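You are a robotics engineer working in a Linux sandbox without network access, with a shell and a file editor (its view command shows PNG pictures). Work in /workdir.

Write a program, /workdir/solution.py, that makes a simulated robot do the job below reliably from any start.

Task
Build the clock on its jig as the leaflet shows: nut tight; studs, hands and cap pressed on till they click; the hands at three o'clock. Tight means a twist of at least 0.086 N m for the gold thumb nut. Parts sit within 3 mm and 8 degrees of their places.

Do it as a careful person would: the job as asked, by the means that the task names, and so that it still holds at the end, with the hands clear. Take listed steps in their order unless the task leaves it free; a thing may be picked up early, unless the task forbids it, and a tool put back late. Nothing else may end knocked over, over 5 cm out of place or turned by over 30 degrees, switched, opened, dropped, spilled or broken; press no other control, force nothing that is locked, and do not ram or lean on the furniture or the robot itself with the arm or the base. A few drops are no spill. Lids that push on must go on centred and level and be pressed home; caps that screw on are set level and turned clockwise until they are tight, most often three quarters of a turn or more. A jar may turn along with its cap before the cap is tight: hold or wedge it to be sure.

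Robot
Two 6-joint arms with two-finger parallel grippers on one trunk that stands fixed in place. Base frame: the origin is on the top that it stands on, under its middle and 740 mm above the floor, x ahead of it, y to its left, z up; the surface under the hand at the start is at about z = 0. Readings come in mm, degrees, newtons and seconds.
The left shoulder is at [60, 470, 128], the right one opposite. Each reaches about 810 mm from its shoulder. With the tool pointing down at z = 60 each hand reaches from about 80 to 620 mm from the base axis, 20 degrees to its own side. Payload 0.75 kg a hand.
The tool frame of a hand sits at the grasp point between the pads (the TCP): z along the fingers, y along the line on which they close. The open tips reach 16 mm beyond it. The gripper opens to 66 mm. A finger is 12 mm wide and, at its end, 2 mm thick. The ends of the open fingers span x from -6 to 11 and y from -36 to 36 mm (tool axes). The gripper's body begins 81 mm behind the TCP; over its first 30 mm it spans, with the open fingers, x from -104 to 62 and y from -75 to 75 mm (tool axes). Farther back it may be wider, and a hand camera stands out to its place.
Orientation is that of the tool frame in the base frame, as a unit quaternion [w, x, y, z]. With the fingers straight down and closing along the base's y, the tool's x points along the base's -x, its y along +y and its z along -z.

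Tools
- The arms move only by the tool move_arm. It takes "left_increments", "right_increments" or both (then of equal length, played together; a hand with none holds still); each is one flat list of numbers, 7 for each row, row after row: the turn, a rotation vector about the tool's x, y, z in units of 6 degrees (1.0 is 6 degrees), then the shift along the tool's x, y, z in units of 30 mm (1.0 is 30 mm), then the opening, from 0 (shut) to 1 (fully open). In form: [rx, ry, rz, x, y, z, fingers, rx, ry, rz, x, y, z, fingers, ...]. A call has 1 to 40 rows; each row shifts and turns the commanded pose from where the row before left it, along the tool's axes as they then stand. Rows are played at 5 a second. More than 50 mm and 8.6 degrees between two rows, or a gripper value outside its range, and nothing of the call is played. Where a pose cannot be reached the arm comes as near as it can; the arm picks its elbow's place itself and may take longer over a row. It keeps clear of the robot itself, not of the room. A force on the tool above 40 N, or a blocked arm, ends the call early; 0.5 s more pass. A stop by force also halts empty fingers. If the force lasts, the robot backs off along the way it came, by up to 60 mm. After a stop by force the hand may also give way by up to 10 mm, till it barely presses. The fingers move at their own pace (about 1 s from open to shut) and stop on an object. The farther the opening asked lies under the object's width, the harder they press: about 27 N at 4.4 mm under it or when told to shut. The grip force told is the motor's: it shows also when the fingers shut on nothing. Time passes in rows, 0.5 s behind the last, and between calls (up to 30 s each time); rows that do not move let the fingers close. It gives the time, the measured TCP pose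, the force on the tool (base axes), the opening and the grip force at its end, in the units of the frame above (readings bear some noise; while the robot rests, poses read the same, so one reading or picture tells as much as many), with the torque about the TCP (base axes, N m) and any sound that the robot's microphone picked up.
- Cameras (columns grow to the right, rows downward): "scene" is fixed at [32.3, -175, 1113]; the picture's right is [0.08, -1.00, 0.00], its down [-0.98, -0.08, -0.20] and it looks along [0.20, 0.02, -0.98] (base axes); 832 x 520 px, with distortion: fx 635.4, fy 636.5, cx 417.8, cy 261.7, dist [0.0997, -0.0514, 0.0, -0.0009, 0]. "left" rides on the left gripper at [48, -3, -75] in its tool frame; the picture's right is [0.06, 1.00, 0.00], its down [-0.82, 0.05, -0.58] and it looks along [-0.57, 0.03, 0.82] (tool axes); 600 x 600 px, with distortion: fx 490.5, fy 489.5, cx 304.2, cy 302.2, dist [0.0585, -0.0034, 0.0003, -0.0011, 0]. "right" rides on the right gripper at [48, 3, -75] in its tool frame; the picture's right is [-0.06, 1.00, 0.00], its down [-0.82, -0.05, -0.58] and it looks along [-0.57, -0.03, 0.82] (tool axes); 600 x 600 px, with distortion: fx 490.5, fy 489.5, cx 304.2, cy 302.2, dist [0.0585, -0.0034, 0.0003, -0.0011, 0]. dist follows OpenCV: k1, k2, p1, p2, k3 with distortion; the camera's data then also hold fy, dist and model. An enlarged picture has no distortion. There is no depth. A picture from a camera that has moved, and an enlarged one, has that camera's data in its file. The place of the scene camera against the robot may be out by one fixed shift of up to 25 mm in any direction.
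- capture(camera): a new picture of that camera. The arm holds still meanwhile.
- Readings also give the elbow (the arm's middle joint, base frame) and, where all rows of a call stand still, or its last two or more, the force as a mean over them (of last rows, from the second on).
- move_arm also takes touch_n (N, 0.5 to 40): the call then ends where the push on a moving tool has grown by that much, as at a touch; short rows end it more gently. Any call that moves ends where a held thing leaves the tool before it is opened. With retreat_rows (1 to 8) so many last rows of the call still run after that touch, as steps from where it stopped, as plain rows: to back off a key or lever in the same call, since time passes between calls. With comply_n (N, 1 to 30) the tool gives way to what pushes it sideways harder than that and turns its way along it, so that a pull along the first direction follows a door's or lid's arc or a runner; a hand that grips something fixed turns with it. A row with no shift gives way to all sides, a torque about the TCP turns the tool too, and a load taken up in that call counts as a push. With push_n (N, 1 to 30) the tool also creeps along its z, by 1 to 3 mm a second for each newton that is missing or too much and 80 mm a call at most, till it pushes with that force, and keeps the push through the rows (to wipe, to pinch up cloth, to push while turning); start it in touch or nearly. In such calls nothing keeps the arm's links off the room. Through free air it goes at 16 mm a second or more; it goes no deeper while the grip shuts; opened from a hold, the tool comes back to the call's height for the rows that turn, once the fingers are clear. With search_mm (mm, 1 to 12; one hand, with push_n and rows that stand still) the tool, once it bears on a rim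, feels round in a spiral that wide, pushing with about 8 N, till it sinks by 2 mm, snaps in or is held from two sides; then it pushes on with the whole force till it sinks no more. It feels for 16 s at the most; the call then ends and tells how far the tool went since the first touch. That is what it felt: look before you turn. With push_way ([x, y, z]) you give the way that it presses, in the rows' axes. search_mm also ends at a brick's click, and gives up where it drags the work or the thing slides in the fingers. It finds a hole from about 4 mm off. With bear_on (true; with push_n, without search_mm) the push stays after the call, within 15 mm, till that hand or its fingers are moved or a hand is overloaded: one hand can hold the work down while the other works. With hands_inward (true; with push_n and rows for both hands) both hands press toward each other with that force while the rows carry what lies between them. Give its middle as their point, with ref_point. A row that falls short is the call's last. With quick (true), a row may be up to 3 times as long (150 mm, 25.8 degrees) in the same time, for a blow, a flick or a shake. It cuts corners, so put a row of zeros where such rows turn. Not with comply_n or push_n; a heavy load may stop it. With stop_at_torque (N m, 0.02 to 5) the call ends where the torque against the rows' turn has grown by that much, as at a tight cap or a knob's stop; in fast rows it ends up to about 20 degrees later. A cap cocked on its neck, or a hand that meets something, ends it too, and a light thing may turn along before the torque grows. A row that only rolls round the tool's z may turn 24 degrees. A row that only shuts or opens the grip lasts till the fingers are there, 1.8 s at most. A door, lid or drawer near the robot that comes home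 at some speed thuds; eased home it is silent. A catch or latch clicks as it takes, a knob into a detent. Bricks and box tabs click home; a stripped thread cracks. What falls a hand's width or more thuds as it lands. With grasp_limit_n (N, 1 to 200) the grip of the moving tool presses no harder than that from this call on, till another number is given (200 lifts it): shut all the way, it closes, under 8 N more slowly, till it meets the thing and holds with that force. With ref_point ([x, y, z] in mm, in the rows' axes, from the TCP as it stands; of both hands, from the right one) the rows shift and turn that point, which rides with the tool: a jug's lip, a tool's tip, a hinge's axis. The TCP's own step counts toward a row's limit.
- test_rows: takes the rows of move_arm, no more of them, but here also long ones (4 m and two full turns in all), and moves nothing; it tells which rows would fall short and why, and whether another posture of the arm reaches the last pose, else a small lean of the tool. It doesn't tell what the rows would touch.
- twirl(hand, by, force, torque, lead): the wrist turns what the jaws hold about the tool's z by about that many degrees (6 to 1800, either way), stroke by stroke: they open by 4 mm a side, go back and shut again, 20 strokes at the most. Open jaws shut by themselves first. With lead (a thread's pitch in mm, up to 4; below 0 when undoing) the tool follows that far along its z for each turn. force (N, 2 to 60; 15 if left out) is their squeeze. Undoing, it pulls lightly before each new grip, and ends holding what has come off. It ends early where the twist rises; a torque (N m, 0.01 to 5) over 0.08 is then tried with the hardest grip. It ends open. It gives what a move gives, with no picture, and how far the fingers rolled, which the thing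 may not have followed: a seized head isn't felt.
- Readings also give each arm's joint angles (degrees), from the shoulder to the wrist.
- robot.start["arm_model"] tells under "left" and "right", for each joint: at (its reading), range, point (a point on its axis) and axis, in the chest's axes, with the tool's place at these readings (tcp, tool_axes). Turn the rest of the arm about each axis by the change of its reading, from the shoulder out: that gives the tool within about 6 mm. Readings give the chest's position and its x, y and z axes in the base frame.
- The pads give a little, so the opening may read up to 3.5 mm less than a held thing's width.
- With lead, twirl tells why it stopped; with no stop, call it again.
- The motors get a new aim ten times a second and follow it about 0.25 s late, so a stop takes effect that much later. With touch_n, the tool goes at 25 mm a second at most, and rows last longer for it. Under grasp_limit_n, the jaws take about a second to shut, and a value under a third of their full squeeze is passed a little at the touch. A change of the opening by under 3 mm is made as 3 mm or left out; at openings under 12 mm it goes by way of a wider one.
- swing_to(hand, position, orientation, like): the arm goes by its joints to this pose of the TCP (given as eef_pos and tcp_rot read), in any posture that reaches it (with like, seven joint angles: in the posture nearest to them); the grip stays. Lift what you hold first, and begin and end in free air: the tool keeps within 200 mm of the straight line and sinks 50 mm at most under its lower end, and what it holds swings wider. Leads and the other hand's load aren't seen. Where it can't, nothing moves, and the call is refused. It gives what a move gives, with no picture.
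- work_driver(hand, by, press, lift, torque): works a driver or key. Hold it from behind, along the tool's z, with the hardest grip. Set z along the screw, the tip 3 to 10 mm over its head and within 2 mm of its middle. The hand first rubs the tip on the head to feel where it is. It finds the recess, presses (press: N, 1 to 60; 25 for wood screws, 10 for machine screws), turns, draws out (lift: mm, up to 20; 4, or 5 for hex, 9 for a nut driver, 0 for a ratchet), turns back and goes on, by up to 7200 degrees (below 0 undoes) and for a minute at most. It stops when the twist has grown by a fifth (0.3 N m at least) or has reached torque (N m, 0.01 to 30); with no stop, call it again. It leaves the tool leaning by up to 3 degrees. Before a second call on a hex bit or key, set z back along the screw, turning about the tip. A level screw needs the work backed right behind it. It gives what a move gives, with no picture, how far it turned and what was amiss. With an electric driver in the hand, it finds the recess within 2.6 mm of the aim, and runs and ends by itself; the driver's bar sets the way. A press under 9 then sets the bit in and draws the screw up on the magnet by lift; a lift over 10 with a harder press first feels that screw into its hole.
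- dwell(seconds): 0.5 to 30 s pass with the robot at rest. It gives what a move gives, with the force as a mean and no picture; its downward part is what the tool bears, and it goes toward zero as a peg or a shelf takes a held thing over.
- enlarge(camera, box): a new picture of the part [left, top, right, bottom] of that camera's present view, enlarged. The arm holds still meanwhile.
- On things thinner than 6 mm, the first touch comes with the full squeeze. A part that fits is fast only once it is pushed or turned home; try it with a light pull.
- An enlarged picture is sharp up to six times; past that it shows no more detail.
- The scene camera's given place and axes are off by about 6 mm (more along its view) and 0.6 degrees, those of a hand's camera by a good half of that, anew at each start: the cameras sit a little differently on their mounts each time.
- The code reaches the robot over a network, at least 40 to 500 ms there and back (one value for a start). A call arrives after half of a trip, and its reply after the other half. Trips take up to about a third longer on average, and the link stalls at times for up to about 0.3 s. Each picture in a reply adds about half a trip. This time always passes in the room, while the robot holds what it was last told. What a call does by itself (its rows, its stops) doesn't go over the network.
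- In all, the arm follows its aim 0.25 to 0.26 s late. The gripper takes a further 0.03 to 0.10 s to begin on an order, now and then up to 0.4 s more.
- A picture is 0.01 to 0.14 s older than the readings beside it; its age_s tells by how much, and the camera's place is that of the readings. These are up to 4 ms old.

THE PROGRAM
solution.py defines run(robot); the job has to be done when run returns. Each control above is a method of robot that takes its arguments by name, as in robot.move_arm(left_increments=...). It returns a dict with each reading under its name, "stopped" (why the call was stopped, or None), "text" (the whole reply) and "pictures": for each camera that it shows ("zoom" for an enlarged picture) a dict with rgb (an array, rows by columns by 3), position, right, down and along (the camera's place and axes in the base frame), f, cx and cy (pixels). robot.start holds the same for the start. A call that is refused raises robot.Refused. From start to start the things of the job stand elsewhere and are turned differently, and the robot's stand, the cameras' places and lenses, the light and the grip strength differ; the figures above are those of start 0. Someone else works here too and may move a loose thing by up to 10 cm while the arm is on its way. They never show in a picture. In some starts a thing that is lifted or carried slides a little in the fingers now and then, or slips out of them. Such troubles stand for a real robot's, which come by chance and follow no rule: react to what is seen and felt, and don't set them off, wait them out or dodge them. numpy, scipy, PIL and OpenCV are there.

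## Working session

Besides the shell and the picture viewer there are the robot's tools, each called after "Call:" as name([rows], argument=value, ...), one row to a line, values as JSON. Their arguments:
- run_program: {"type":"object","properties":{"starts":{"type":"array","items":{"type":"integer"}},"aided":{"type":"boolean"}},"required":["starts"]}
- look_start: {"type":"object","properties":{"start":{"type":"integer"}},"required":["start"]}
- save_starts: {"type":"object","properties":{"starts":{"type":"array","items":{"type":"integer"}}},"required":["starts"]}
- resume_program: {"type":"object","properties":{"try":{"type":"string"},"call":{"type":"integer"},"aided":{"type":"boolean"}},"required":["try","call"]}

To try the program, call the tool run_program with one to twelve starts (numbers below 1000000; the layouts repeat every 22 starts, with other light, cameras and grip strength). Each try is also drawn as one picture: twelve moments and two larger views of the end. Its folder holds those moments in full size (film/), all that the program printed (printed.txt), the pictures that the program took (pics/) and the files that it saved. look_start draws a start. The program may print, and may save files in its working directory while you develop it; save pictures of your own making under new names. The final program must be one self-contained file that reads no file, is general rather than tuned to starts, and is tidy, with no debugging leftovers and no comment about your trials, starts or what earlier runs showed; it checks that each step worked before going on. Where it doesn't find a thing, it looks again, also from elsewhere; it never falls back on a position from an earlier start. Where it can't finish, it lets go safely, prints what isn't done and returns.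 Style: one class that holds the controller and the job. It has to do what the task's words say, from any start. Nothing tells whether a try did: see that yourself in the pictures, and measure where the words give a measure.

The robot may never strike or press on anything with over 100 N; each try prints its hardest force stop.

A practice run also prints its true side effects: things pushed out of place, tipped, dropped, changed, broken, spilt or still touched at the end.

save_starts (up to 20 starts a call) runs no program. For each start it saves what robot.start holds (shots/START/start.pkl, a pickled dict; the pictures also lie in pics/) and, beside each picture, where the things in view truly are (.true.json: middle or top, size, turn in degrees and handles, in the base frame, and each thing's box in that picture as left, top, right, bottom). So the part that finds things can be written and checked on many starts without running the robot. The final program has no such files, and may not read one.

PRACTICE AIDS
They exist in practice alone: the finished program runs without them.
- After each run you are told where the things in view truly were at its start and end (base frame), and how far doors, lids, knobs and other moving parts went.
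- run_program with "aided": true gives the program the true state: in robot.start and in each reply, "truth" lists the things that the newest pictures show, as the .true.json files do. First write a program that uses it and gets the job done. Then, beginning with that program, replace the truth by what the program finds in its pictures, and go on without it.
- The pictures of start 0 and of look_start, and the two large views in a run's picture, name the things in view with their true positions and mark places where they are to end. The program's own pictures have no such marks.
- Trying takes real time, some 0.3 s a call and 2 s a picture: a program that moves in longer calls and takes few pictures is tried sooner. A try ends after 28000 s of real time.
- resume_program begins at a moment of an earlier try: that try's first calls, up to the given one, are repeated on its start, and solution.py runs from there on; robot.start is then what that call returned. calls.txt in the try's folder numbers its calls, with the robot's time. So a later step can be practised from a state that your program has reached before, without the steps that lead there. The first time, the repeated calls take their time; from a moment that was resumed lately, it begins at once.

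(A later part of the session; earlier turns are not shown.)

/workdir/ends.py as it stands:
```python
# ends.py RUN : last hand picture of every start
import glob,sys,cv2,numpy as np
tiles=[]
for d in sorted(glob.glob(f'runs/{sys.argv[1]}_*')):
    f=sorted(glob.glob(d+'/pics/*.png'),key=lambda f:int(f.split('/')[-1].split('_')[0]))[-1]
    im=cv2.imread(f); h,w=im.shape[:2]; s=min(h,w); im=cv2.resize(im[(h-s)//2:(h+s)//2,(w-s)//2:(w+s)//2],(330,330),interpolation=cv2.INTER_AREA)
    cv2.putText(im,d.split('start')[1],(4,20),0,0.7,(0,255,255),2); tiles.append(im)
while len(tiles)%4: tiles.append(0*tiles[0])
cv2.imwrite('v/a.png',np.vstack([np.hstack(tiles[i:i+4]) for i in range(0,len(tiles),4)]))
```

Call:
run_program(starts=[146,147,148,149,150,151,152,153,154,155,156,157])

```text
start 146: the program ran to its end; ended at 982 s after 739 calls; force stops 0; side effects: none; picture: runs/049_start146/film.png
truly, at the start (base frame, mm): clock movement middle [419.0, 54.0, 30.0], turned -8.0 degrees; poured dial middle [249.0, 63.0, 43.0], turned -80.0 degrees; rubber washer middle [344.0, -326.0, 22.0], turned 86.0 degrees; steel washer middle [341.0, -380.0, 21.0], turned 86.0 degrees; gold thumb nut middle [337.0, -432.0, 16.0], turned 86.0 degrees; gold stud middle [236.0, -463.0, 14.0], turned 86.0 degrees; gold stud middle [285.0, -419.0, 14.0], turned 86.0 degrees; gold stud middle [196.0, -364.0, 14.0], turned 86.0 degrees; gold stud middle [193.0, -412.0, 14.0], turned 86.0 degrees; pearl stud middle [200.0, -316.0, 14.0], turned 86.0 degrees; pearl stud middle [242.0, -368.0, 14.0], turned 86.0 degrees; pearl stud middle [190.0, -460.0, 14.0], turned 86.0 degrees; pearl stud middle [291.0, -323.0, 14.0], turned 86.0 degrees; pearl stud middle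 [239.0, -415.0, 14.0], turned 86.0 degrees; pearl stud middle [282.0, -466.0, 14.0], turned 86.0 degrees; pearl stud middle [288.0, -371.0, 14.0], turned 86.0 degrees
truly, at the end (base frame, mm): poured dial middle [297.0, -185.0, 49.0], turned -90.0 degrees; steel washer middle [297.0, -185.0, 53.0], turned 116.0 degrees; gold thumb nut middle [298.0, -185.0, 59.0], turned 89.0 degrees; gold stud middle [297.0, -252.0, 55.0], turned 114.0 degrees; gold stud middle [364.0, -185.0, 55.0], turned 171.0 degrees; gold stud middle [230.0, -185.0, 55.0], turned 114.0 degrees; gold stud middle [297.0, -118.0, 55.0], turned 59.0 degrees; pearl stud middle [331.0, -127.0, 55.0], turned 25.0 degrees; pearl stud middle [239.0, -151.0, 55.0], turned 118.0 degrees; pearl stud middle [355.0, -152.0, 55.0], turned -140.0 degrees; pearl stud middle [355.0, -219.0, 55.0], turned 138.0 degrees; pearl stud middle [264.0, -127.0, 55.0], turned 46.0 degrees; pearl stud middle [263.0, -243.0, 55.0], turned 114.0 degrees; pearl stud middle [330.0, -243.0, 55.0], turned 114.0 degrees; pearl stud middle [239.0, -218.0, 55.0], turned 110.0 degrees; short hour hand middle [297.0, -204.0, 69.0], turned -91.0 degrees

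start 147: the program ran to its end; ended at 914 s after 691 calls; force stops 0; side effects: none; picture: runs/049_start147/film.png
truly, at the start (base frame, mm): clock movement middle [468.0, 122.0, 30.0], turned -15.0 degrees; poured dial middle [234.0, 29.0, 43.0], turned -42.0 degrees; rubber washer middle [336.0, -324.0, 22.0], turned 97.0 degrees; steel washer middle [343.0, -378.0, 21.0], turned 97.0 degrees; gold thumb nut middle [350.0, -429.0, 16.0], turned 97.0 degrees; gold stud middle [257.0, -480.0, 14.0], turned 97.0 degrees; gold stud middle [296.0, -426.0, 14.0], turned 97.0 degrees; gold stud middle [199.0, -390.0, 14.0], turned 97.0 degrees; gold stud middle [205.0, -438.0, 14.0], turned 97.0 degrees; pearl stud middle [192.0, -343.0, 14.0], turned 97.0 degrees; pearl stud middle [244.0, -384.0, 14.0], turned 97.0 degrees; pearl stud middle [211.0, -486.0, 14.0], turned 97.0 degrees; pearl stud middle [284.0, -331.0, 14.0], turned 97.0 degrees; pearl stud middle [251.0, -432.0, 14.0], turned 97.0 degrees; pearl stud middle [302.0, -474.0, 14.0], turned 97.0 degrees; pearl stud middle [290.0, -378.0, 14.0], turned 97.0 degrees
truly, at the end (base frame, mm): clock movement middle [311.0, -185.0, 57.0], turned -90.0 degrees; poured dial middle [298.0, -184.0, 49.0], turned -90.0 degrees; rubber washer middle [298.0, -185.0, 44.0], turned 115.0 degrees; steel washer middle [298.0, -184.0, 53.0], turned 118.0 degrees; gold thumb nut middle [298.0, -185.0, 59.0], turned 97.0 degrees; gold stud middle [297.0, -251.0, 55.0], turned 129.0 degrees; gold stud middle [365.0, -185.0, 55.0], turned 178.0 degrees; gold stud middle [231.0, -184.0, 55.0], turned 126.0 degrees; gold stud middle [298.0, -117.0, 55.0], turned 58.0 degrees; pearl stud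 middle [331.0, -126.0, 55.0], turned 23.0 degrees; pearl stud middle [240.0, -151.0, 55.0], turned 125.0 degrees; pearl stud middle [356.0, -151.0, 55.0], turned -149.0 degrees; pearl stud middle [356.0, -218.0, 55.0], turned 150.0 degrees; pearl stud middle [264.0, -126.0, 55.0], turned 89.0 degrees; pearl stud middle [264.0, -242.0, 55.0], turned 122.0 degrees; pearl stud middle [331.0, -242.0, 55.0], turned 129.0 degrees

start 148: the program ran to its end; ended at 947 s after 708 calls; force stops 0; side effects: none; picture: runs/049_start148/film.png
truly, at the start (base frame, mm): clock movement middle [393.0, 60.0, 30.0], turned 13.0 degrees; poured dial middle [187.0, 26.0, 43.0], turned -51.0 degrees; rubber washer middle [370.0, -371.0, 22.0], turned 83.0 degrees; steel washer middle [364.0, -425.0, 21.0], turned 83.0 degrees; gold thumb nut middle [357.0, -476.0, 16.0], turned 83.0 degrees; gold stud middle [254.0, -502.0, 14.0], turned 83.0 degrees; gold stud middle [306.0, -460.0, 14.0], turned 83.0 degrees; gold stud middle [221.0, -401.0, 14.0], turned 83.0 degrees; gold stud middle [215.0, -448.0, 14.0], turned 83.0 degrees; pearl stud middle [227.0, -353.0, 14.0], turned 83.0 degrees; pearl stud middle [266.0, -406.0, 14.0], turned 83.0 degrees; pearl stud middle [209.0, -496.0, 14.0], turned 83.0 degrees; pearl stud middle [318.0, -365.0, 14.0], turned 83.0 degrees; pearl stud middle [260.0, -454.0, 14.0], turned 83.0 degrees; pearl stud middle [300.0, -507.0, 14.0], turned 83.0 degrees; pearl stud middle [312.0, -412.0, 14.0], turned 83.0 degrees
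truly, at the end (base frame, mm): clock movement middle [361.0, -185.0, 57.0], turned -90.0 degrees; poured dial middle [347.0, -185.0, 49.0], turned -90.0 degrees; steel washer middle [347.0, -185.0, 53.0], turned 115.0 degrees; gold thumb nut middle [348.0, -185.0, 59.0], turned 89.0 degrees; gold stud middle [347.0, -252.0, 55.0], turned 68.0 degrees; gold stud middle [414.0, -185.0, 55.0], turned 171.0 degrees; gold stud middle [280.0, -185.0, 55.0], turned 114.0 degrees; gold stud middle [347.0, -118.0, 55.0], turned 55.0 degrees; pearl stud middle [381.0, -127.0, 55.0], turned 23.0 degrees; pearl stud middle [289.0, -151.0, 55.0], turned 111.0 degrees; pearl stud middle [405.0, -152.0, 55.0], turned -156.0 degrees; pearl stud middle [405.0, -219.0, 55.0], turned 131.0 degrees; pearl stud middle [314.0, -127.0, 55.0], turned 79.0 degrees; pearl stud middle [314.0, -243.0, 55.0], turned 69.0 degrees; pearl stud middle [381.0, -243.0, 55.0], turned 111.0 degrees; pearl stud middle [289.0, -218.0, 55.0], turned 111.0 degrees

start 149: the program ran to its end; ended at 1149 s after 789 calls; force stops 0; side effects: none; picture: runs/049_start149/film.png
truly, at the start (base frame, mm): clock movement middle [418.0, 77.0, 30.0], turned -9.0 degrees; poured dial middle [215.0, 63.0, 43.0], turned -56.0 degrees; rubber washer middle [324.0, -319.0, 22.0], turned 95.0 degrees; steel washer middle [328.0, -372.0, 21.0], turned 95.0 degrees; gold thumb nut middle [333.0, -424.0, 16.0], turned 95.0 degrees; gold stud middle [237.0, -470.0, 14.0], turned 95.0 degrees; gold stud middle [279.0, -419.0, 14.0], turned 95.0 degrees; gold stud middle [183.0, -379.0, 14.0], turned 95.0 degrees; gold stud middle [187.0, -426.0, 14.0], turned 95.0 degrees; pearl stud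 middle [179.0, -331.0, 14.0], turned 95.0 degrees; pearl stud middle [229.0, -375.0, 14.0], turned 95.0 degrees; pearl stud middle [191.0, -474.0, 14.0], turned 95.0 degrees; pearl stud middle [271.0, -323.0, 14.0], turned 95.0 degrees; pearl stud middle [233.0, -423.0, 14.0], turned 95.0 degrees; pearl stud middle [283.0, -467.0, 14.0], turned 95.0 degrees; pearl stud middle [275.0, -371.0, 14.0], turned 95.0 degrees
truly, at the end (base frame, mm): poured dial middle [299.0, -184.0, 49.0], turned -90.0 degrees; steel washer middle [299.0, -184.0, 53.0], turned 117.0 degrees; gold thumb nut middle [298.0, -185.0, 59.0], turned 95.0 degrees; gold stud middle [298.0, -251.0, 55.0], turned 119.0 degrees; gold stud middle [366.0, -184.0, 55.0], turned 180.0 degrees; gold stud middle [232.0, -184.0, 55.0], turned 138.0 degrees; gold stud middle [299.0, -117.0, 55.0], turned 52.0 degrees; pearl stud middle [332.0, -126.0, 55.0], turned 20.0 degrees; pearl stud middle [241.0, -150.0, 55.0], turned 127.0 degrees; pearl stud middle [357.0, -151.0, 55.0], turned -135.0 degrees; pearl stud middle [357.0, -218.0, 55.0], turned 147.0 degrees; pearl stud middle [265.0, -126.0, 55.0], turned 55.0 degrees; pearl stud middle [265.0, -242.0, 55.0], turned 123.0 degrees; pearl stud middle [332.0, -242.0, 55.0], turned 123.0 degrees; pearl stud middle [241.0, -217.0, 55.0], turned 119.0 degrees; short hour hand middle [298.0, -203.0, 69.0], turned -90.0 degrees
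movement: it is not where it was
movement: it doesn't lie in its nest

start 150: the program ran to its end; ended at 1017 s after 703 calls; force stops 0; side effects: none; picture: runs/049_start150/film.png
truly, at the start (base frame, mm): clock movement middle [424.0, 107.0, 30.0], turned 1.0 degrees; poured dial middle [234.0, 17.0, 43.0], turned -101.0 degrees; rubber washer middle [332.0, -340.0, 22.0], turned 102.0 degrees; steel washer middle [343.0, -393.0, 21.0], turned 102.0 degrees; gold thumb nut middle [354.0, -443.0, 16.0], turned 102.0 degrees; gold stud middle [264.0, -501.0, 14.0], turned 102.0 degrees; gold stud middle [300.0, -444.0, 14.0], turned 102.0 degrees; gold stud middle [200.0, -416.0, 14.0], turned 102.0 degrees; gold stud middle [210.0, -463.0, 14.0], turned 102.0 degrees; pearl stud middle [190.0, -369.0, 14.0], turned 102.0 degrees; pearl stud middle [245.0, -407.0, 14.0], turned 102.0 degrees; pearl stud middle [219.0, -510.0, 14.0], turned 102.0 degrees; pearl stud middle [280.0, -350.0, 14.0], turned 102.0 degrees; pearl stud middle [255.0, -454.0, 14.0], turned 102.0 degrees; pearl stud middle [310.0, -491.0, 14.0], turned 102.0 degrees; pearl stud middle [290.0, -397.0, 14.0], turned 102.0 degrees
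truly, at the end (base frame, mm): clock movement middle [311.0, -185.0, 57.0], turned -90.0 degrees; poured dial middle [297.0, -186.0, 49.0], turned -90.0 degrees; steel washer middle [297.0, -185.0, 53.0], turned 122.0 degrees; gold thumb nut middle [298.0, -185.0, 59.0], turned 96.0 degrees; gold stud middle [297.0, -253.0, 55.0], turned 102.0 degrees; gold stud middle [364.0, -185.0, 55.0], turned 179.0 degrees; gold stud middle [230.0, -186.0, 55.0], turned 134.0 degrees; gold stud middle [297.0, -119.0, 55.0], turned 70.0 degrees; pearl stud middle [330.0, -127.0, 55.0], turned 57.0 degrees; pearl stud middle [239.0, -152.0, 55.0], turned 106.0 degrees; pearl stud middle [355.0, -152.0, 55.0], turned -153.0 degrees; pearl stud middle [355.0, -219.0, 55.0], turned 150.0 degrees; pearl stud middle [263.0, -128.0, 55.0], turned 102.0 degrees; pearl stud middle [264.0, -244.0, 55.0], turned 102.0 degrees; pearl stud middle [331.0, -243.0, 55.0], turned 134.0 degrees; pearl stud middle [239.0, -219.0, 55.0], turned 134.0 degrees

start 151: the program ran to its end; ended at 947 s after 717 calls; force stops 0; side effects: none; picture: runs/049_start151/film.png
truly, at the start (base frame, mm): clock movement middle [481.0, 102.0, 30.0], turned 28.0 degrees; poured dial middle [221.0, 7.0, 43.0], turned -38.0 degrees; rubber washer middle [349.0, -348.0, 22.0], turned 76.0 degrees; steel washer middle [336.0, -401.0, 21.0], turned 76.0 degrees; gold thumb nut middle [323.0, -451.0, 16.0], turned 76.0 degrees; gold stud middle [218.0, -464.0, 14.0], turned 76.0 degrees; gold stud middle [274.0, -429.0, 14.0], turned 76.0 degrees; gold stud middle [196.0, -360.0, 14.0], turned 76.0 degrees; gold stud middle [185.0, -406.0, 14.0], turned 76.0 degrees; pearl stud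 middle [208.0, -313.0, 14.0], turned 76.0 degrees; pearl stud middle [241.0, -371.0, 14.0], turned 76.0 degrees; pearl stud middle [173.0, -453.0, 14.0], turned 76.0 degrees; pearl stud middle [297.0, -335.0, 14.0], turned 76.0 degrees; pearl stud middle [229.0, -417.0, 14.0], turned 76.0 degrees; pearl stud middle [262.0, -475.0, 14.0], turned 76.0 degrees; pearl stud middle [286.0, -382.0, 14.0], turned 76.0 degrees
truly, at the end (base frame, mm): clock movement middle [311.0, -185.0, 57.0], turned -90.0 degrees; poured dial middle [297.0, -186.0, 49.0], turned -90.0 degrees; rubber washer middle [297.0, -186.0, 44.0], turned 117.0 degrees; steel washer middle [297.0, -186.0, 53.0], turned 117.0 degrees; gold thumb nut middle [298.0, -185.0, 59.0], turned 83.0 degrees; gold stud middle [297.0, -253.0, 55.0], turned 104.0 degrees; gold stud middle [364.0, -185.0, 55.0], turned 157.0 degrees; gold stud middle [230.0, -186.0, 55.0], turned 104.0 degrees; gold stud middle [297.0, -119.0, 55.0], turned 34.0 degrees; pearl stud middle [330.0, -127.0, 55.0], turned 17.0 degrees; pearl stud middle [239.0, -152.0, 55.0], turned 105.0 degrees; pearl stud middle [355.0, -152.0, 55.0], turned -169.0 degrees; pearl stud middle [355.0, -219.0, 55.0], turned 125.0 degrees; pearl stud middle [263.0, -128.0, 55.0], turned 112.0 degrees; pearl stud middle [264.0, -244.0, 55.0], turned 101.0 degrees; pearl stud middle [331.0, -244.0, 55.0], turned 105.0 degrees

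start 152: the program ran to its end; ended at 981 s after 735 calls; force stops 0; side effects: none; picture: runs/049_start152/film.png
truly, at the start (base frame, mm): clock movement middle [420.0, 93.0, 30.0], turned 19.0 degrees; poured dial middle [228.0, 53.0, 43.0], turned -91.0 degrees; rubber washer middle [320.0, -357.0, 22.0], turned 99.0 degrees; steel washer middle [329.0, -410.0, 21.0], turned 99.0 degrees; gold thumb nut middle [337.0, -462.0, 16.0], turned 99.0 degrees; gold stud middle [245.0, -515.0, 14.0], turned 99.0 degrees; gold stud middle [283.0, -460.0, 14.0], turned 99.0 degrees; gold stud middle [185.0, -427.0, 14.0], turned 99.0 degrees; gold stud middle [192.0, -474.0, 14.0], turned 99.0 degrees; pearl stud middle [177.0, -380.0, 14.0], turned 99.0 degrees; pearl stud middle [230.0, -420.0, 14.0], turned 99.0 degrees; pearl stud middle [200.0, -522.0, 14.0], turned 99.0 degrees; pearl stud middle [268.0, -365.0, 14.0], turned 99.0 degrees; pearl stud middle [238.0, -467.0, 14.0], turned 99.0 degrees; pearl stud middle [291.0, -507.0, 14.0], turned 99.0 degrees; pearl stud middle [275.0, -413.0, 14.0], turned 99.0 degrees
truly, at the end (base frame, mm): clock movement middle [310.0, -186.0, 57.0], turned -90.0 degrees; poured dial middle [298.0, -185.0, 49.0], turned -90.0 degrees; rubber washer middle [298.0, -186.0, 44.0], turned 115.0 degrees; steel washer middle [298.0, -185.0, 53.0], turned 116.0 degrees; gold thumb nut middle [297.0, -186.0, 59.0], turned 97.0 degrees; gold stud middle [297.0, -252.0, 55.0], turned 84.0 degrees; gold stud middle [365.0, -185.0, 55.0], turned -173.0 degrees; gold stud middle [231.0, -185.0, 55.0], turned 127.0 degrees; gold stud middle [298.0, -118.0, 55.0], turned 83.0 degrees; pearl stud middle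 [331.0, -127.0, 55.0], turned 39.0 degrees; pearl stud middle [240.0, -151.0, 55.0], turned 90.0 degrees; pearl stud middle [356.0, -152.0, 55.0], turned -155.0 degrees; pearl stud middle [356.0, -219.0, 55.0], turned 151.0 degrees; pearl stud middle [264.0, -127.0, 55.0], turned 95.0 degrees; pearl stud middle [264.0, -243.0, 55.0], turned 84.0 degrees; pearl stud middle [331.0, -243.0, 55.0], turned 131.0 degrees

start 153: the program ran to its end; ended at 979 s after 731 calls; force stops 0; side effects: none; picture: runs/049_start153/film.png
truly, at the start (base frame, mm): clock movement middle [475.0, 113.0, 30.0], turned 29.0 degrees; poured dial middle [239.0, -7.0, 43.0], turned -79.0 degrees; rubber washer middle [353.0, -323.0, 22.0], turned 91.0 degrees; steel washer middle [354.0, -377.0, 21.0], turned 91.0 degrees; gold thumb nut middle [354.0, -429.0, 16.0], turned 91.0 degrees; gold stud middle [255.0, -468.0, 14.0], turned 91.0 degrees; gold stud middle [301.0, -420.0, 14.0], turned 91.0 degrees; gold stud middle [208.0, -373.0, 14.0], turned 91.0 degrees; gold stud middle [209.0, -421.0, 14.0], turned 91.0 degrees; pearl stud middle [208.0, -325.0, 14.0], turned 91.0 degrees; pearl stud middle [254.0, -372.0, 14.0], turned 91.0 degrees; pearl stud middle [209.0, -469.0, 14.0], turned 91.0 degrees; pearl stud middle [300.0, -324.0, 14.0], turned 91.0 degrees; pearl stud middle [255.0, -420.0, 14.0], turned 91.0 degrees; pearl stud middle [301.0, -468.0, 14.0], turned 91.0 degrees; pearl stud middle [300.0, -372.0, 14.0], turned 91.0 degrees
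truly, at the end (base frame, mm): clock movement middle [361.0, -185.0, 57.0], turned -90.0 degrees; poured dial middle [348.0, -186.0, 49.0], turned -90.0 degrees; steel washer middle [348.0, -186.0, 53.0], turned 118.0 degrees; gold thumb nut middle [348.0, -185.0, 59.0], turned 93.0 degrees; gold stud middle [348.0, -253.0, 55.0], turned 119.0 degrees; gold stud middle [415.0, -186.0, 55.0], turned 172.0 degrees; gold stud middle [281.0, -186.0, 55.0], turned 103.0 degrees; gold stud middle [347.0, -119.0, 55.0], turned 40.0 degrees; pearl stud middle [381.0, -128.0, 55.0], turned 31.0 degrees; pearl stud middle [290.0, -153.0, 55.0], turned 118.0 degrees; pearl stud middle [406.0, -152.0, 55.0], turned -143.0 degrees; pearl stud middle [406.0, -219.0, 55.0], turned 143.0 degrees; pearl stud middle [314.0, -128.0, 55.0], turned 90.0 degrees; pearl stud middle [315.0, -244.0, 55.0], turned 115.0 degrees; pearl stud middle [382.0, -244.0, 55.0], turned 123.0 degrees; pearl stud middle [290.0, -220.0, 55.0], turned 119.0 degrees

start 154: the program ran to its end; ended at 1180 s after 755 calls; force stops 0; side effects: none; picture: runs/049_start154/film.png
truly, at the start (base frame, mm): clock movement middle [436.0, 119.0, 30.0], turned -3.0 degrees; poured dial middle [261.0, -19.0, 43.0], turned -41.0 degrees; rubber washer middle [340.0, -316.0, 22.0], turned 98.0 degrees; steel washer middle [347.0, -369.0, 21.0], turned 98.0 degrees; gold thumb nut middle [354.0, -421.0, 16.0], turned 98.0 degrees; gold stud middle [261.0, -472.0, 14.0], turned 98.0 degrees; gold stud middle [300.0, -418.0, 14.0], turned 98.0 degrees; gold stud middle [203.0, -383.0, 14.0], turned 98.0 degrees; gold stud middle [209.0, -430.0, 14.0], turned 98.0 degrees; pearl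 stud middle [196.0, -335.0, 14.0], turned 98.0 degrees; pearl stud middle [248.0, -376.0, 14.0], turned 98.0 degrees; pearl stud middle [216.0, -478.0, 14.0], turned 98.0 degrees; pearl stud middle [288.0, -323.0, 14.0], turned 98.0 degrees; pearl stud middle [255.0, -424.0, 14.0], turned 98.0 degrees; pearl stud middle [307.0, -465.0, 14.0], turned 98.0 degrees; pearl stud middle [294.0, -370.0, 14.0], turned 98.0 degrees
truly, at the end (base frame, mm): clock movement middle [311.0, -185.0, 57.0], turned -90.0 degrees; poured dial middle [297.0, -186.0, 49.0], turned -89.0 degrees; steel washer middle [297.0, -186.0, 53.0], turned 115.0 degrees; gold thumb nut middle [298.0, -185.0, 59.0], turned 39.0 degrees; gold stud middle [298.0, -253.0, 55.0], turned 121.0 degrees; gold stud middle [364.0, -185.0, 55.0], turned 178.0 degrees; gold stud middle [230.0, -187.0, 55.0], turned 145.0 degrees; gold stud middle [296.0, -119.0, 55.0], turned 83.0 degrees; pearl stud middle [330.0, -128.0, 55.0], turned 38.0 degrees; pearl stud middle [239.0, -153.0, 55.0], turned 128.0 degrees; pearl stud middle [355.0, -152.0, 55.0], turned -119.0 degrees; pearl stud middle [355.0, -219.0, 55.0], turned 150.0 degrees; pearl stud middle [263.0, -128.0, 55.0], turned 89.0 degrees; pearl stud middle [264.0, -244.0, 55.0], turned 127.0 degrees; pearl stud middle [331.0, -244.0, 55.0], turned 126.0 degrees; pearl stud middle [239.0, -220.0, 55.0], turned 126.0 degrees
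nut: it is not where it was

start 155: the program ran to its end; ended at 986 s after 715 calls; force stops 0; side effects: none; picture: runs/049_start155/film.png
truly, at the start (base frame, mm): clock movement middle [426.0, 31.0, 30.0], turned -1.0 degrees; poured dial middle [265.0, 35.0, 43.0], turned -68.0 degrees; rubber washer middle [353.0, -338.0, 22.0], turned 93.0 degrees; steel washer middle [356.0, -392.0, 21.0], turned 93.0 degrees; gold thumb nut middle [358.0, -444.0, 16.0], turned 93.0 degrees; gold stud middle [261.0, -486.0, 14.0], turned 93.0 degrees; gold stud middle [305.0, -436.0, 14.0], turned 93.0 degrees; gold stud middle [211.0, -392.0, 14.0], turned 93.0 degrees; gold stud middle [213.0, -440.0, 14.0], turned 93.0 degrees; pearl stud middle [209.0, -344.0, 14.0], turned 93.0 degrees; pearl stud middle [257.0, -390.0, 14.0], turned 93.0 degrees; pearl stud middle [215.0, -488.0, 14.0], turned 93.0 degrees; pearl stud middle [300.0, -340.0, 14.0], turned 93.0 degrees; pearl stud middle [259.0, -438.0, 14.0], turned 93.0 degrees; pearl stud middle [307.0, -484.0, 14.0], turned 93.0 degrees; pearl stud middle [303.0, -388.0, 14.0], turned 93.0 degrees
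truly, at the end (base frame, mm): clock movement middle [361.0, -185.0, 57.0], turned -90.0 degrees; poured dial middle [347.0, -185.0, 49.0], turned -90.0 degrees; steel washer middle [347.0, -185.0, 53.0], turned 120.0 degrees; gold thumb nut middle [348.0, -185.0, 59.0], turned 99.0 degrees; gold stud middle [348.0, -252.0, 55.0], turned 93.0 degrees; gold stud middle [414.0, -185.0, 55.0], turned 170.0 degrees; gold stud middle [280.0, -186.0, 55.0], turned 125.0 degrees; gold stud middle [347.0, -118.0, 55.0], turned 54.0 degrees; pearl stud middle [380.0, -127.0, 55.0], turned 17.0 degrees; pearl stud middle [289.0, -152.0, 55.0], turned 125.0 degrees; pearl stud middle [405.0, -152.0, 55.0], turned -153.0 degrees; pearl stud middle [405.0, -219.0, 55.0], turned 145.0 degrees; pearl stud middle [313.0, -128.0, 55.0], turned 93.0 degrees; pearl stud middle [314.0, -244.0, 55.0], turned 148.0 degrees; pearl stud middle [381.0, -243.0, 55.0], turned 125.0 degrees; pearl stud middle [289.0, -219.0, 55.0], turned 121.0 degrees

start 156: the program ran to its end; ended at 1027 s after 750 calls; force stops 0; side effects: none; picture: runs/049_start156/film.png
truly, at the start (base frame, mm): clock movement middle [524.0, 109.0, 30.0], turned -15.0 degrees; poured dial middle [208.0, -68.0, 43.0], turned -65.0 degrees; rubber washer middle [341.0, -339.0, 22.0], turned 96.0 degrees; steel washer middle [347.0, -393.0, 21.0], turned 96.0 degrees; gold thumb nut middle [353.0, -445.0, 16.0], turned 96.0 degrees; gold stud middle [259.0, -493.0, 14.0], turned 96.0 degrees; gold stud middle [299.0, -440.0, 14.0], turned 96.0 degrees; gold stud middle [203.0, -403.0, 14.0], turned 96.0 degrees; gold stud middle [208.0, -451.0, 14.0], turned 96.0 degrees; pearl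 stud middle [197.0, -355.0, 14.0], turned 96.0 degrees; pearl stud middle [248.0, -398.0, 14.0], turned 96.0 degrees; pearl stud middle [213.0, -498.0, 14.0], turned 96.0 degrees; pearl stud middle [289.0, -345.0, 14.0], turned 96.0 degrees; pearl stud middle [254.0, -446.0, 14.0], turned 96.0 degrees; pearl stud middle [305.0, -488.0, 14.0], turned 96.0 degrees; pearl stud middle [294.0, -393.0, 14.0], turned 96.0 degrees
truly, at the end (base frame, mm): clock movement middle [360.0, -186.0, 57.0], turned -90.0 degrees; poured dial middle [347.0, -186.0, 49.0], turned -89.0 degrees; rubber washer middle [348.0, -186.0, 44.0], turned 117.0 degrees; steel washer middle [347.0, -186.0, 53.0], turned 116.0 degrees; gold thumb nut middle [347.0, -186.0, 59.0], turned 87.0 degrees; gold stud middle [348.0, -253.0, 55.0], turned 97.0 degrees; gold stud middle [414.0, -185.0, 55.0], turned 174.0 degrees; gold stud middle [280.0, -187.0, 55.0], turned 115.0 degrees; gold stud middle [346.0, -119.0, 55.0], turned 61.0 degrees; pearl stud middle [380.0, -128.0, 55.0], turned 22.0 degrees; pearl stud middle [289.0, -153.0, 55.0], turned 129.0 degrees; pearl stud middle [405.0, -152.0, 55.0], turned -142.0 degrees; pearl stud middle [406.0, -219.0, 55.0], turned 149.0 degrees; pearl stud middle [313.0, -129.0, 55.0], turned 97.0 degrees; pearl stud middle [314.0, -245.0, 55.0], turned 97.0 degrees; pearl stud middle [381.0, -244.0, 55.0], turned 129.0 degrees

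start 157: the program ran to its end; ended at 962 s after 693 calls; force stops 0; side effects: none; picture: runs/049_start157/film.png
truly, at the start (base frame, mm): clock movement middle [424.0, 90.0, 30.0], turned -31.0 degrees; poured dial middle [201.0, -24.0, 43.0], turned -85.0 degrees; rubber washer middle [334.0, -353.0, 22.0], turned 95.0 degrees; steel washer middle [339.0, -407.0, 21.0], turned 95.0 degrees; gold thumb nut middle [344.0, -459.0, 16.0], turned 95.0 degrees; gold stud middle [249.0, -505.0, 14.0], turned 95.0 degrees; gold stud middle [290.0, -453.0, 14.0], turned 95.0 degrees; gold stud middle [194.0, -414.0, 14.0], turned 95.0 degrees; gold stud middle [199.0, -462.0, 14.0], turned 95.0 degrees; pearl stud middle [190.0, -366.0, 14.0], turned 95.0 degrees; pearl stud middle [240.0, -410.0, 14.0], turned 95.0 degrees; pearl stud middle [203.0, -510.0, 14.0], turned 95.0 degrees; pearl stud middle [282.0, -358.0, 14.0], turned 95.0 degrees; pearl stud middle [245.0, -458.0, 14.0], turned 95.0 degrees; pearl stud middle [295.0, -501.0, 14.0], turned 95.0 degrees; pearl stud middle [286.0, -406.0, 14.0], turned 95.0 degrees
truly, at the end (base frame, mm): clock movement middle [311.0, -185.0, 57.0], turned -90.0 degrees; poured dial middle [297.0, -185.0, 49.0], turned -90.0 degrees; rubber washer middle [297.0, -185.0, 44.0], turned 119.0 degrees; steel washer middle [298.0, -186.0, 53.0], turned 117.0 degrees; gold thumb nut middle [298.0, -185.0, 59.0], turned 94.0 degrees; gold stud middle [297.0, -252.0, 55.0], turned 96.0 degrees; gold stud middle [364.0, -185.0, 55.0], turned -176.0 degrees; gold stud middle [230.0, -185.0, 55.0], turned 127.0 degrees; gold stud middle [297.0, -118.0, 55.0], turned 67.0 degrees; pearl stud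 middle [331.0, -127.0, 55.0], turned 50.0 degrees; pearl stud middle [239.0, -152.0, 55.0], turned 83.0 degrees; pearl stud middle [355.0, -152.0, 55.0], turned -159.0 degrees; pearl stud middle [355.0, -219.0, 55.0], turned 148.0 degrees; pearl stud middle [264.0, -127.0, 55.0], turned 75.0 degrees; pearl stud middle [264.0, -243.0, 55.0], turned 95.0 degrees; pearl stud middle [331.0, -243.0, 55.0], turned 124.0 degrees
```

```bash
cd /workdir && python3 ends.py 049 && ls runs/049_start154 && cat runs/049_start154/printed.txt && cat runs/049_start149/printed.txt && grep -n -i "twirl\|stop_at_torque" runs/049_start154/calls.txt | cut -c1-220 | head -30
```

```text
calls.txt
film
film.png
pics
printed.txt
solution.py
nut: it is not where it was
movement: it is not where it was
movement: it doesn't lie in its nest
```

View /workdir/v/a.png

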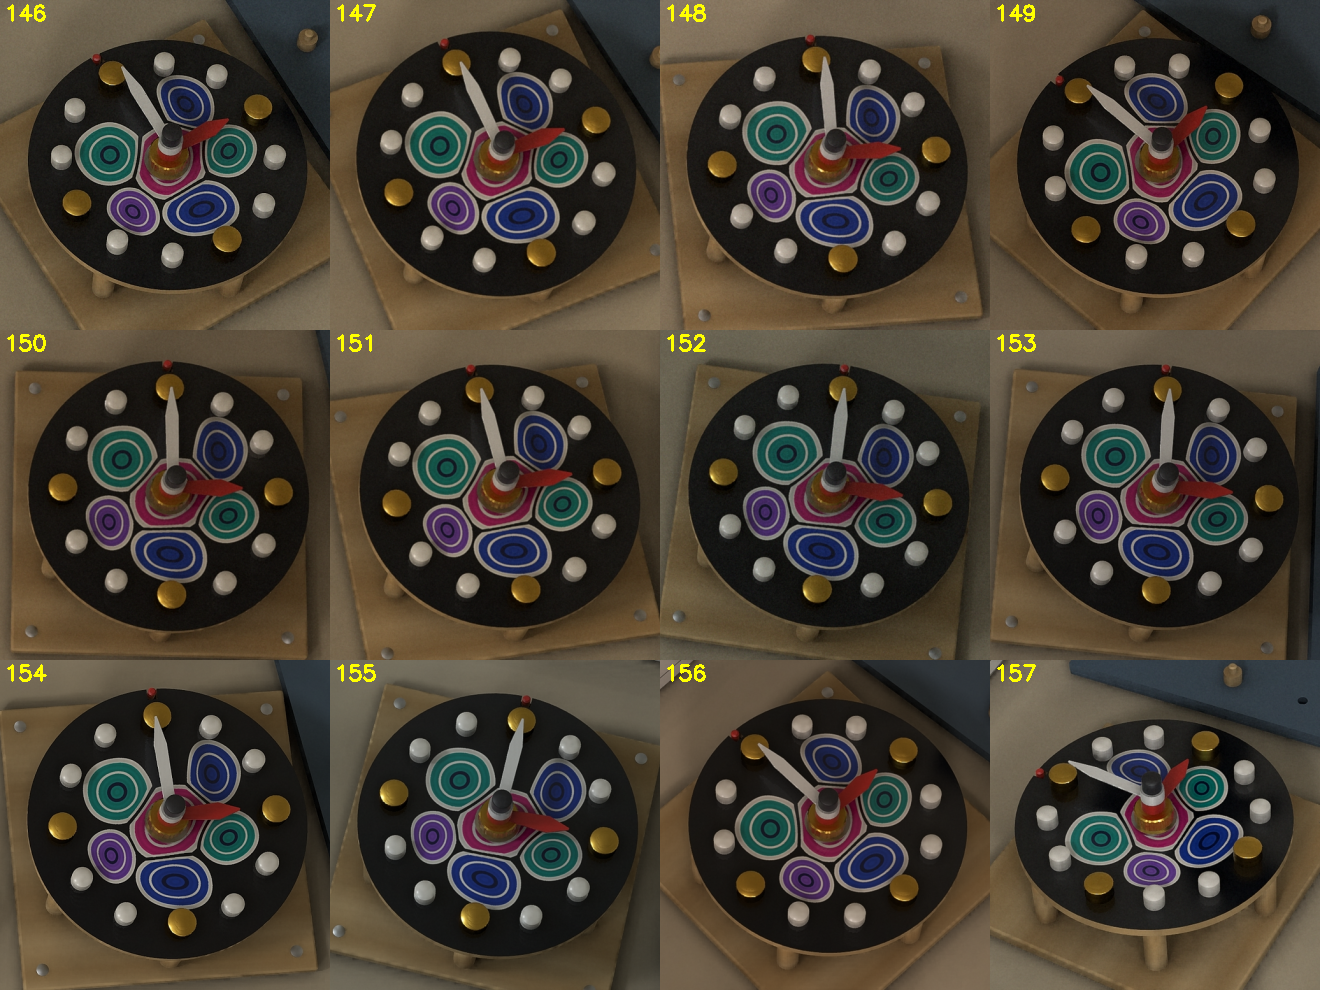

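```bash
cd /workdir && sed -n 1180,1813p solution.py | head -330
```

```text
        self.travel(arm, self.aside(arm, ASIDES[0] if arm is self.right else ASIDES[1]))

    # ---------------------------------------------------------------------------------- handling

    def shut_on(self, arm, width):
        """Shuts the fingers on a thing of that width."""
        held = self.fingers(arm, 0)
        if not width - 4.5 < held < width + 1.5:
            self.fingers(arm, min(max(held, width) + 14, OPEN))
            raise Mishap("the fingers missed it")

    def grasp(self, arm, place, width, shape, hulls, turns):
        """Takes hold of a thing which lies at a place."""
        self.shut_on(arm, width)
        self.sounds.clear()
        held = inv(self.tool(arm)) @ place
        arm.load = SimpleNamespace(pose=held, depth=held[2, 3], origin=place, width=self.width(arm),
                                   shape=shape, hulls=hulls, turns=turns)

    def release(self, arm, opening):
        """Takes the strain out of the arm, then opens the fingers."""
        arm.load = None
        self.play(arm, [self.angles(arm)], learn=0)
        self.fingers(arm, opening)

    def carried(self, arm):
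        return self.tool(arm) @ arm.load.pose

    def bring(self, arm, place, pace, **options):
        """Moves the held thing to a place."""
        return self.move(arm, place @ inv(arm.load.pose), pace, **options)

    def put_back(self, arm):
        """Sets what the hand still holds down where it was taken."""
        if arm.load:
            self.travel(arm, raised(arm.load.origin, 25) @ inv(arm.load.pose))
            for height in (16, 12, 8, 0):
                self.bring(arm, raised(arm.load.origin, height), 3, learn=0.5 * (height > 0))
            self.release(arm, min(self.width(arm) + 16, OPEN))
            self.move(arm, self.tool(arm) @ shift(z=-40), 7)

    def clicked(self):
        return self.sounds[-1:] in (["snap"], ["click"])

    def see_work(self, arm, base):
        view = self.look(arm)
        for name in ("jig", "movement") if base == "movement" else (base,):
            self.observe(view, name)
        return view

    def feel(self, arm, place, radius):
        """Rubs the held thing round a place, out in a spiral and back, under a light push."""
        middle = self.angles_for(arm, place @ inv(arm.load.pose), self.angles(arm))
        J = jacobian(middle, arm.side)
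        spiral = [rz(45 * k) @ (radius * np.sin(np.pi * k / 28), 0, 0) for k in range(29)]
        self.play(arm, [middle + np.r_[np.linalg.solve(J[:3, :3], off), 0, 0, 0] - 6 * GIVE * J[2] for off in spiral], learn=0)

    def lower(self, arm, base, aim, entry, until, step, forces=()):
        """Lowers the held thing into its hole or along its shaft, which it meets at the height entry above its
        home, down to the height until.  Where it catches, it is lifted and aimed anew, and then it feels its way in."""
        def height():
            return self.carried(arm)[2, 3] - aim(0)[2, 3]

        def is_below(level):
            return self.clicked() or height() < level and norm((self.carried(arm) - aim(0))[:2, 3]) < step + 0.5

        def sinks():
            before = height()
            efforts = [lambda: self.bring(arm, aside @ aim(before - step), 3, learn=0),
                       lambda: self.bring(arm, aside @ aim(before - step - 2), 3, learn=0),
                       lambda: self.feel(arm, aside @ aim(height()), min(1 + tries / 2, 2.5))]
            firm = arm.load.turns or arm.load.pose[2, 3] < arm.load.depth + 2     # else rubbing would tip it over
            for effort in efforts if tries and firm else efforts[:2]:
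                effort()
                if is_below(max(before - 1.2, until)):
                    return True
                if height() < before - 1.2:
                    break
            return False

        catch = entry
        for tries in range(9):
            aside = shift(*rz(137 * tries) @ (0.7 * np.sqrt(max(tries - 2, 0)), 0, 0))
            self.bring(arm, aside @ aim(catch + 7), 3)
            self.see_work(arm, base)
            for _ in range(3):
                for above in (4, 1.5):
                    self.bring(arm, aside @ aim(catch + above), 3, learn=0.5 * (catch > entry - 2 or above > 2))
                if norm((self.carried(arm) - aside @ aim(0))[:2, 3]) < step / 3.5:
                    break
                self.bring(arm, aside @ aim(catch + 7), 3)
            while not is_below(until) and sinks():
                pass
            if is_below(until + 0.6):
                self.press(arm, forces)
                return
            if entry + 1 < height() < entry + 6:    # it hangs lower in the fingers than the camera can tell
                sight = arm.load.pose[:3, 3] - arm.lens[:3, 3]
                arm.load.pose[:3, 3] -= sight * (height() - entry) / (self.tool(arm)[2, :3] @ sight)
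            catch = height() if is_below(np.inf) else entry
        self.bring(arm, aim(entry + 12), 3)
        raise Mishap("it doesn't go on")

    def press(self, arm, forces):
        """Presses down from where the hand rests, harder each time, till there is a click."""
        rest = self.angles(arm)
        for force in forces:
            if self.clicked() or self.reply[arm.name + "_contact_force"][2] > 32:
                break
            self.play(arm, [rest - force * GIVE * jacobian(rest, arm.side)[2]], learn=0)

    # ---------------------------------------------------------------------------------- movement

    def movement_grip(self, yaw, lean):
        level = rz(-yaw_of(self.where("movement")))
        return self.where("movement") @ pose(level) @ tool_at((0, 0, 28), yaw, lean) @ shift(z=3)

    def nest(self, height=0):
        return raised(self.where("jig"), NEST_Z + height)

    def plan_movement(self, *places):
        """The best way to take the movement to one of some places."""
        def plan(arm, yaw, lean, place):
            take = self.movement_grip(yaw, lean)
            merit = self.ease(arm, take, place @ inv(self.where("movement")) @ take) + lean / 10
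            return SimpleNamespace(arm=arm, yaw=yaw, lean=lean, place=place, merit=merit)

        options = itertools.product((self.right, self.left), range(-180, 180, 10), (0, -20, -35, -45, -55), places)
        return max(itertools.starmap(plan, options), key=lambda option: option.merit)

    def take_movement(self, arm, yaw, lean):
        """Closes in on the movement by the hand's camera and lifts it by its shaft."""
        self.travel(arm, backed(self.movement_grip(yaw, lean), 80), opening=OPEN)
        self.doubt("movement", 2, 2, 2, 0, 0, 2)
        for distance, pace, opening in ((25, 15, OPEN), (6, 6, 30), (0, 3, 30)):
            if not self.observe(self.look(arm), "movement"):
                raise Mishap("it is not where it was")
            self.move(arm, backed(self.movement_grip(yaw, lean), distance), pace, opening=opening)
        self.grasp(arm, self.where("movement"), 8, held_movement_shape, MOVEMENT_HULLS, True)
        self.move(arm, raised(self.tool(arm), 20))
        self.look(arm)

    def fetch_movement(self):
        """Brings the movement to a free spot beside the jig."""
        jig = self.where("jig")[:3, 3]
        spots = jig + np.array(list(itertools.product(range(-40, 160, 10), range(170, 280, 10), [0])))
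        room = np.minimum(from_post(spots, self.stand, DIAL_R, STAND_Z), self.from_backdrop(spots))
        spot = spots[np.argmax(np.minimum(room, 80) - norm(spots - jig, axis=1) / 10)]
        plan = self.plan_movement(*(pose(rz(yaw_of(self.where("movement")) + angle), spot) for angle in (-25, 15)))
        self.take_movement(plan.arm, plan.yaw, plan.lean)
        plan.arm.load.origin = plan.place
        self.put_back(plan.arm)
        self.park(plan.arm)
        self.find("movement")

    def seat_movement(self):
        """Sets the movement into the nest, with its hanger towards the pin."""
        self.busy = "movement"
        plan = self.plan_movement(self.nest())
        if plan.merit < 4:      # no one grip suits both ends of the way
            self.fetch_movement()
            plan = self.plan_movement(self.nest())
        arm = plan.arm
        self.take_movement(arm, plan.yaw, plan.lean)
        try:
            self.travel(arm, self.nest(30) @ inv(arm.load.pose), 110)
            self.see_work(arm, "jig")
            if self.ease(arm, self.nest() @ inv(arm.load.pose)) < -3:
                raise Mishap("it has slid too far in the fingers")
            self.lower(arm, "jig", self.nest, NEST_WALL, 2, 3)
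            self.release(arm, 30)
        finally:
            self.put_back(arm)
        self.move(arm, backed(self.tool(arm), 70), opening=OPEN)
        self.believe("movement", self.nest(), 2, 2, 2, 2, 2, 4)
        self.see_work(arm, "movement")
        self.park(arm)
        seen = self.closer("jig") and self.closer("movement")
        off = gap(self.where("movement"), self.nest())
        if not seen or norm(off[:2]) > 2.5 or off[2] > 4 or norm(off[3:]) > 4:
            raise Mishap("it doesn't lie in its nest")
        self.believe("movement", self.nest(), 0.6, 0.6, 0, 0, 0, 1)

    # -------------------------------------------------------------------------------------- dial

    @staticmethod
    def tipped(side, angle, pivot):
        """The dial with its rim raised at one side, about a line that lies beyond its middle."""
        return pose(rz(side)) @ shift(-pivot) @ pose(ry(-angle)) @ shift(pivot) @ pose(rz(-side))

    @staticmethod
    def rim_grip(side, roll):
        return tool_at(rz(side) @ (DIAL_R - 24, 0, DIAL_H / 2), side + 180, -90, roll)

    def plan_dial(self):
        """The arm that takes the dial, the side of the rim at which it does, and the roll of its hand."""
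        def merit(option):
            arm, side, roll = option
            take = raised(self.where("dial") @ self.tipped(side, 16, 25) @ self.rim_grip(side, roll), -4)
            put = raised(self.where("jig"), 62) @ self.tipped(side, 8, 0) @ self.rim_grip(side, roll)
            tools = take, take @ shift(z=-45), put, put @ shift(z=-45)
            return (self.ease(arm, *(raised(T, 14) for T in tools), raised(take, 50), raised(tools[3], 45))
                    + 4 * (15 <= side % 60 <= 45))

        return max(itertools.product((self.right, self.left), range(0, 360, 5), (90, -90)), key=merit)

    def take_dial(self, arm, side, roll):
        """Takes the dial by its rim; the shutting fingers tip it up on its stand."""
        def grip(out, up):
            dial = self.where("dial") @ shift(*rz(side) @ (out, 0, up)) @ self.tipped(side, 16, 25)
            return dial @ self.rim_grip(side, roll)

        self.travel(arm, grip(40, 45), opening=OPEN)
        for out, up in ((35, 12), (28, -4)):
            if not self.observe(self.look(arm), "dial"):
                raise Mishap("it is not where it was")
            self.move(arm, grip(out, up), 7)
        self.move(arm, grip(0, -4), 6)
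        self.move(arm, grip(0, 0), 1, opening=0, learn=0)
        self.grasp(arm, self.tool(arm) @ inv(self.rim_grip(side, roll)), DIAL_H, dial_shape, [], True)
        self.move(arm, raised(self.tool(arm), 55), 8)
        self.see_dial(arm)
        self.bring(arm, pose(self.carried(arm)[:3, :3], (*self.carried(arm)[:2, 3], 112)) @ self.tipped(side, -10, 0), 10)

    def see_dial(self, arm):
        """Finds how the held dial lies in the fingers."""
        self.believe("dial", self.carried(arm), 3, 3, 3, 3, 3, 3)
        if not self.closer("dial"):
            self.doubt("dial", 15, 15, 0, 0, 0, 8)
            self.closer("dial")
        arm.load.pose = inv(self.tool(arm)) @ self.where("dial")

    def thread_dial(self, arm, side):
        """Lowers the dial over the shaft as far as the hand can go, with its notch above the pin."""
        def over(height, angle):
            middle = self.where("movement")[:2, 3] + (rz(137 * tries) @ (1.5 * np.sqrt(max(tries - 1, 0)), 0, 0))[:2]
            return pose(self.where("jig")[:3, :3], (*middle, height)) @ self.tipped(side, angle, 0)

        def sinks_to(height, angle):
            self.bring(arm, over(height, angle), 3, learn=0.5 * (height > 80))
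            self.see_dial(arm)
            return self.carried(arm)[2, 3] < height + 6

        for tries in range(8):
            self.bring(arm, over(108, 5), 6 if tries else 20)
            self.see_dial(arm)
            if all(sinks_to(*stage) for stage in ((97, 5), (91, 5), (82, 5), (74, 5), (67, 6), (63, 6.3), (60, 6.7))):
                break
        for _ in range(2):
            if (abs(gap(self.carried(arm), over(59, 6.7)))[[2, 5]] > (3, 0.4)).any():
                sinks_to(59.5, 6.7)

    def dial_is_home(self):
        if not self.closer("dial"):
            raise Mishap("it is not on the jig")
        off = gap(self.where("dial"), raised(self.where("jig"), DIAL_Z))
        if norm(off[:2]) > 8:
            raise Mishap("it is not on the shaft")
        return tilt_of(self.where("dial")) < 1.5 and abs(off[5]) < 2

    def turn_dial(self, arm, beyond):
        """Turns the notch onto the pin, with a corner of the shut fingers set into a stud's hole."""
        def corner(option, height, angle=0):
            hour, yaw, lean = option
            return tool_at(apply(self.where("dial") @ pose(rz(angle)), hole_place(hour) + (0, 0, height)), yaw, lean) @ shift(x=-5)

        best = max(itertools.product((3, 6, 9), range(-180, 180, 30), [-40]),
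                   key=lambda option: self.ease(arm, corner(option, 0)) - abs(wrap(option[1] + 30 * option[0] - 180)) / 40)
        self.travel(arm, corner(best, 25), opening=0)
        for height in (10, 3, -4.5):
            self.see_work(arm, "dial")
            self.move(arm, corner(best, height), 3, learn=0.5 * (height > 0))
        angle = wrap(yaw_of(self.where("jig")) - yaw_of(self.where("dial")))
        self.move(arm, corner(best, -6, angle + np.sign(angle) * beyond), 0.7, learn=0)
        self.release(arm, 0)
        self.move(arm, raised(self.tool(arm), 20), 5, learn=0)

    def lay_dial(self):
        """Lays the dial over the shaft, with its notch on the pin."""
        self.busy = "dial"
        if norm(self.where("dial")[:2, 3] - self.nest()[:2, 3]) > 8:
            arm, side, roll = self.plan_dial()
            if arm is self.left:
                self.travel(self.right, tool_at((330, -430, 170), 10))
            self.take_dial(arm, side, roll)
            self.thread_dial(arm, side)
            self.release(arm, 12)
            for opening in (22, 38, OPEN):
                self.fingers(arm, opening)
            self.move(arm, shift(*rz(side) @ (45, 0, 0)) @ self.tool(arm), 7)
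            self.park(arm)
        for beyond in (3, 4.5, 6, 3.5, None):
            self.believe("dial", raised(self.where("jig"), DIAL_Z), 2, 2, 3, 3, 3, 4)
            if self.dial_is_home():
                return
            if beyond:
                self.turn_dial(self.right, beyond)
                self.park(self.right)
        raise Mishap("its notch is not on the pin")

    # ------------------------------------------------------------------------------- small parts

    def place_of(self, part):
        return self.where(part.on) @ part.pose

    def ground(self, point):
        """The big thing that is nearest to a point, and the height of what lies under the point."""
        flat = np.array([(point[0], point[1], 0)])
        dial = self.where("dial")[:3, 3]
        things = (("dial", from_post(flat, dial, DIAL_R, 1)[0], dial[2] + DIAL_H),
                  ("mat", from_block(flat, self.where("mat"), 145, 100, 1)[0], MAT_Z),
                  ("jig", from_block(flat, self.where("jig"), 95, 95, 1)[0], JIG_Z))
        name, distance, height = min(things, key=lambda thing: max(thing[1], 0))
        return name, height * (distance <= 0)

    def sights(self, point):
        """Pictures in which to seek a part that was last at a point, each with the place that it shows."""
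        places = [point] + sorted((np.array([x, y, 0]) for x in (170, 390) for y in (-450, -230, -10)), key=lambda at: norm(at - point))
        for place in places:
            yield self.overlook((*place[:2], MAT_Z), 135), place
        for place, yaw in itertools.product(places[:3], (0, 110)):
            lookouts = [backed(tool_at((*place[:2], MAT_Z), yaw), distance) for distance in (160, 100)]
            for lookout in [T for T in lookouts if self.ease(self.right, T) > 5][:1]:
                self.travel(self.right, lookout, opening=OPEN)
                yield self.see_work(self.right, self.ground(place)[0]), place

    def resting_place(self, kind, seats, eye, seen):
        """On what and where a part lies that shows from the eye in line with a point: in one of some seats, or else
        on the highest thing that is there.  Outside of a hole, a stud stands on its peg."""
        def at(height):
```

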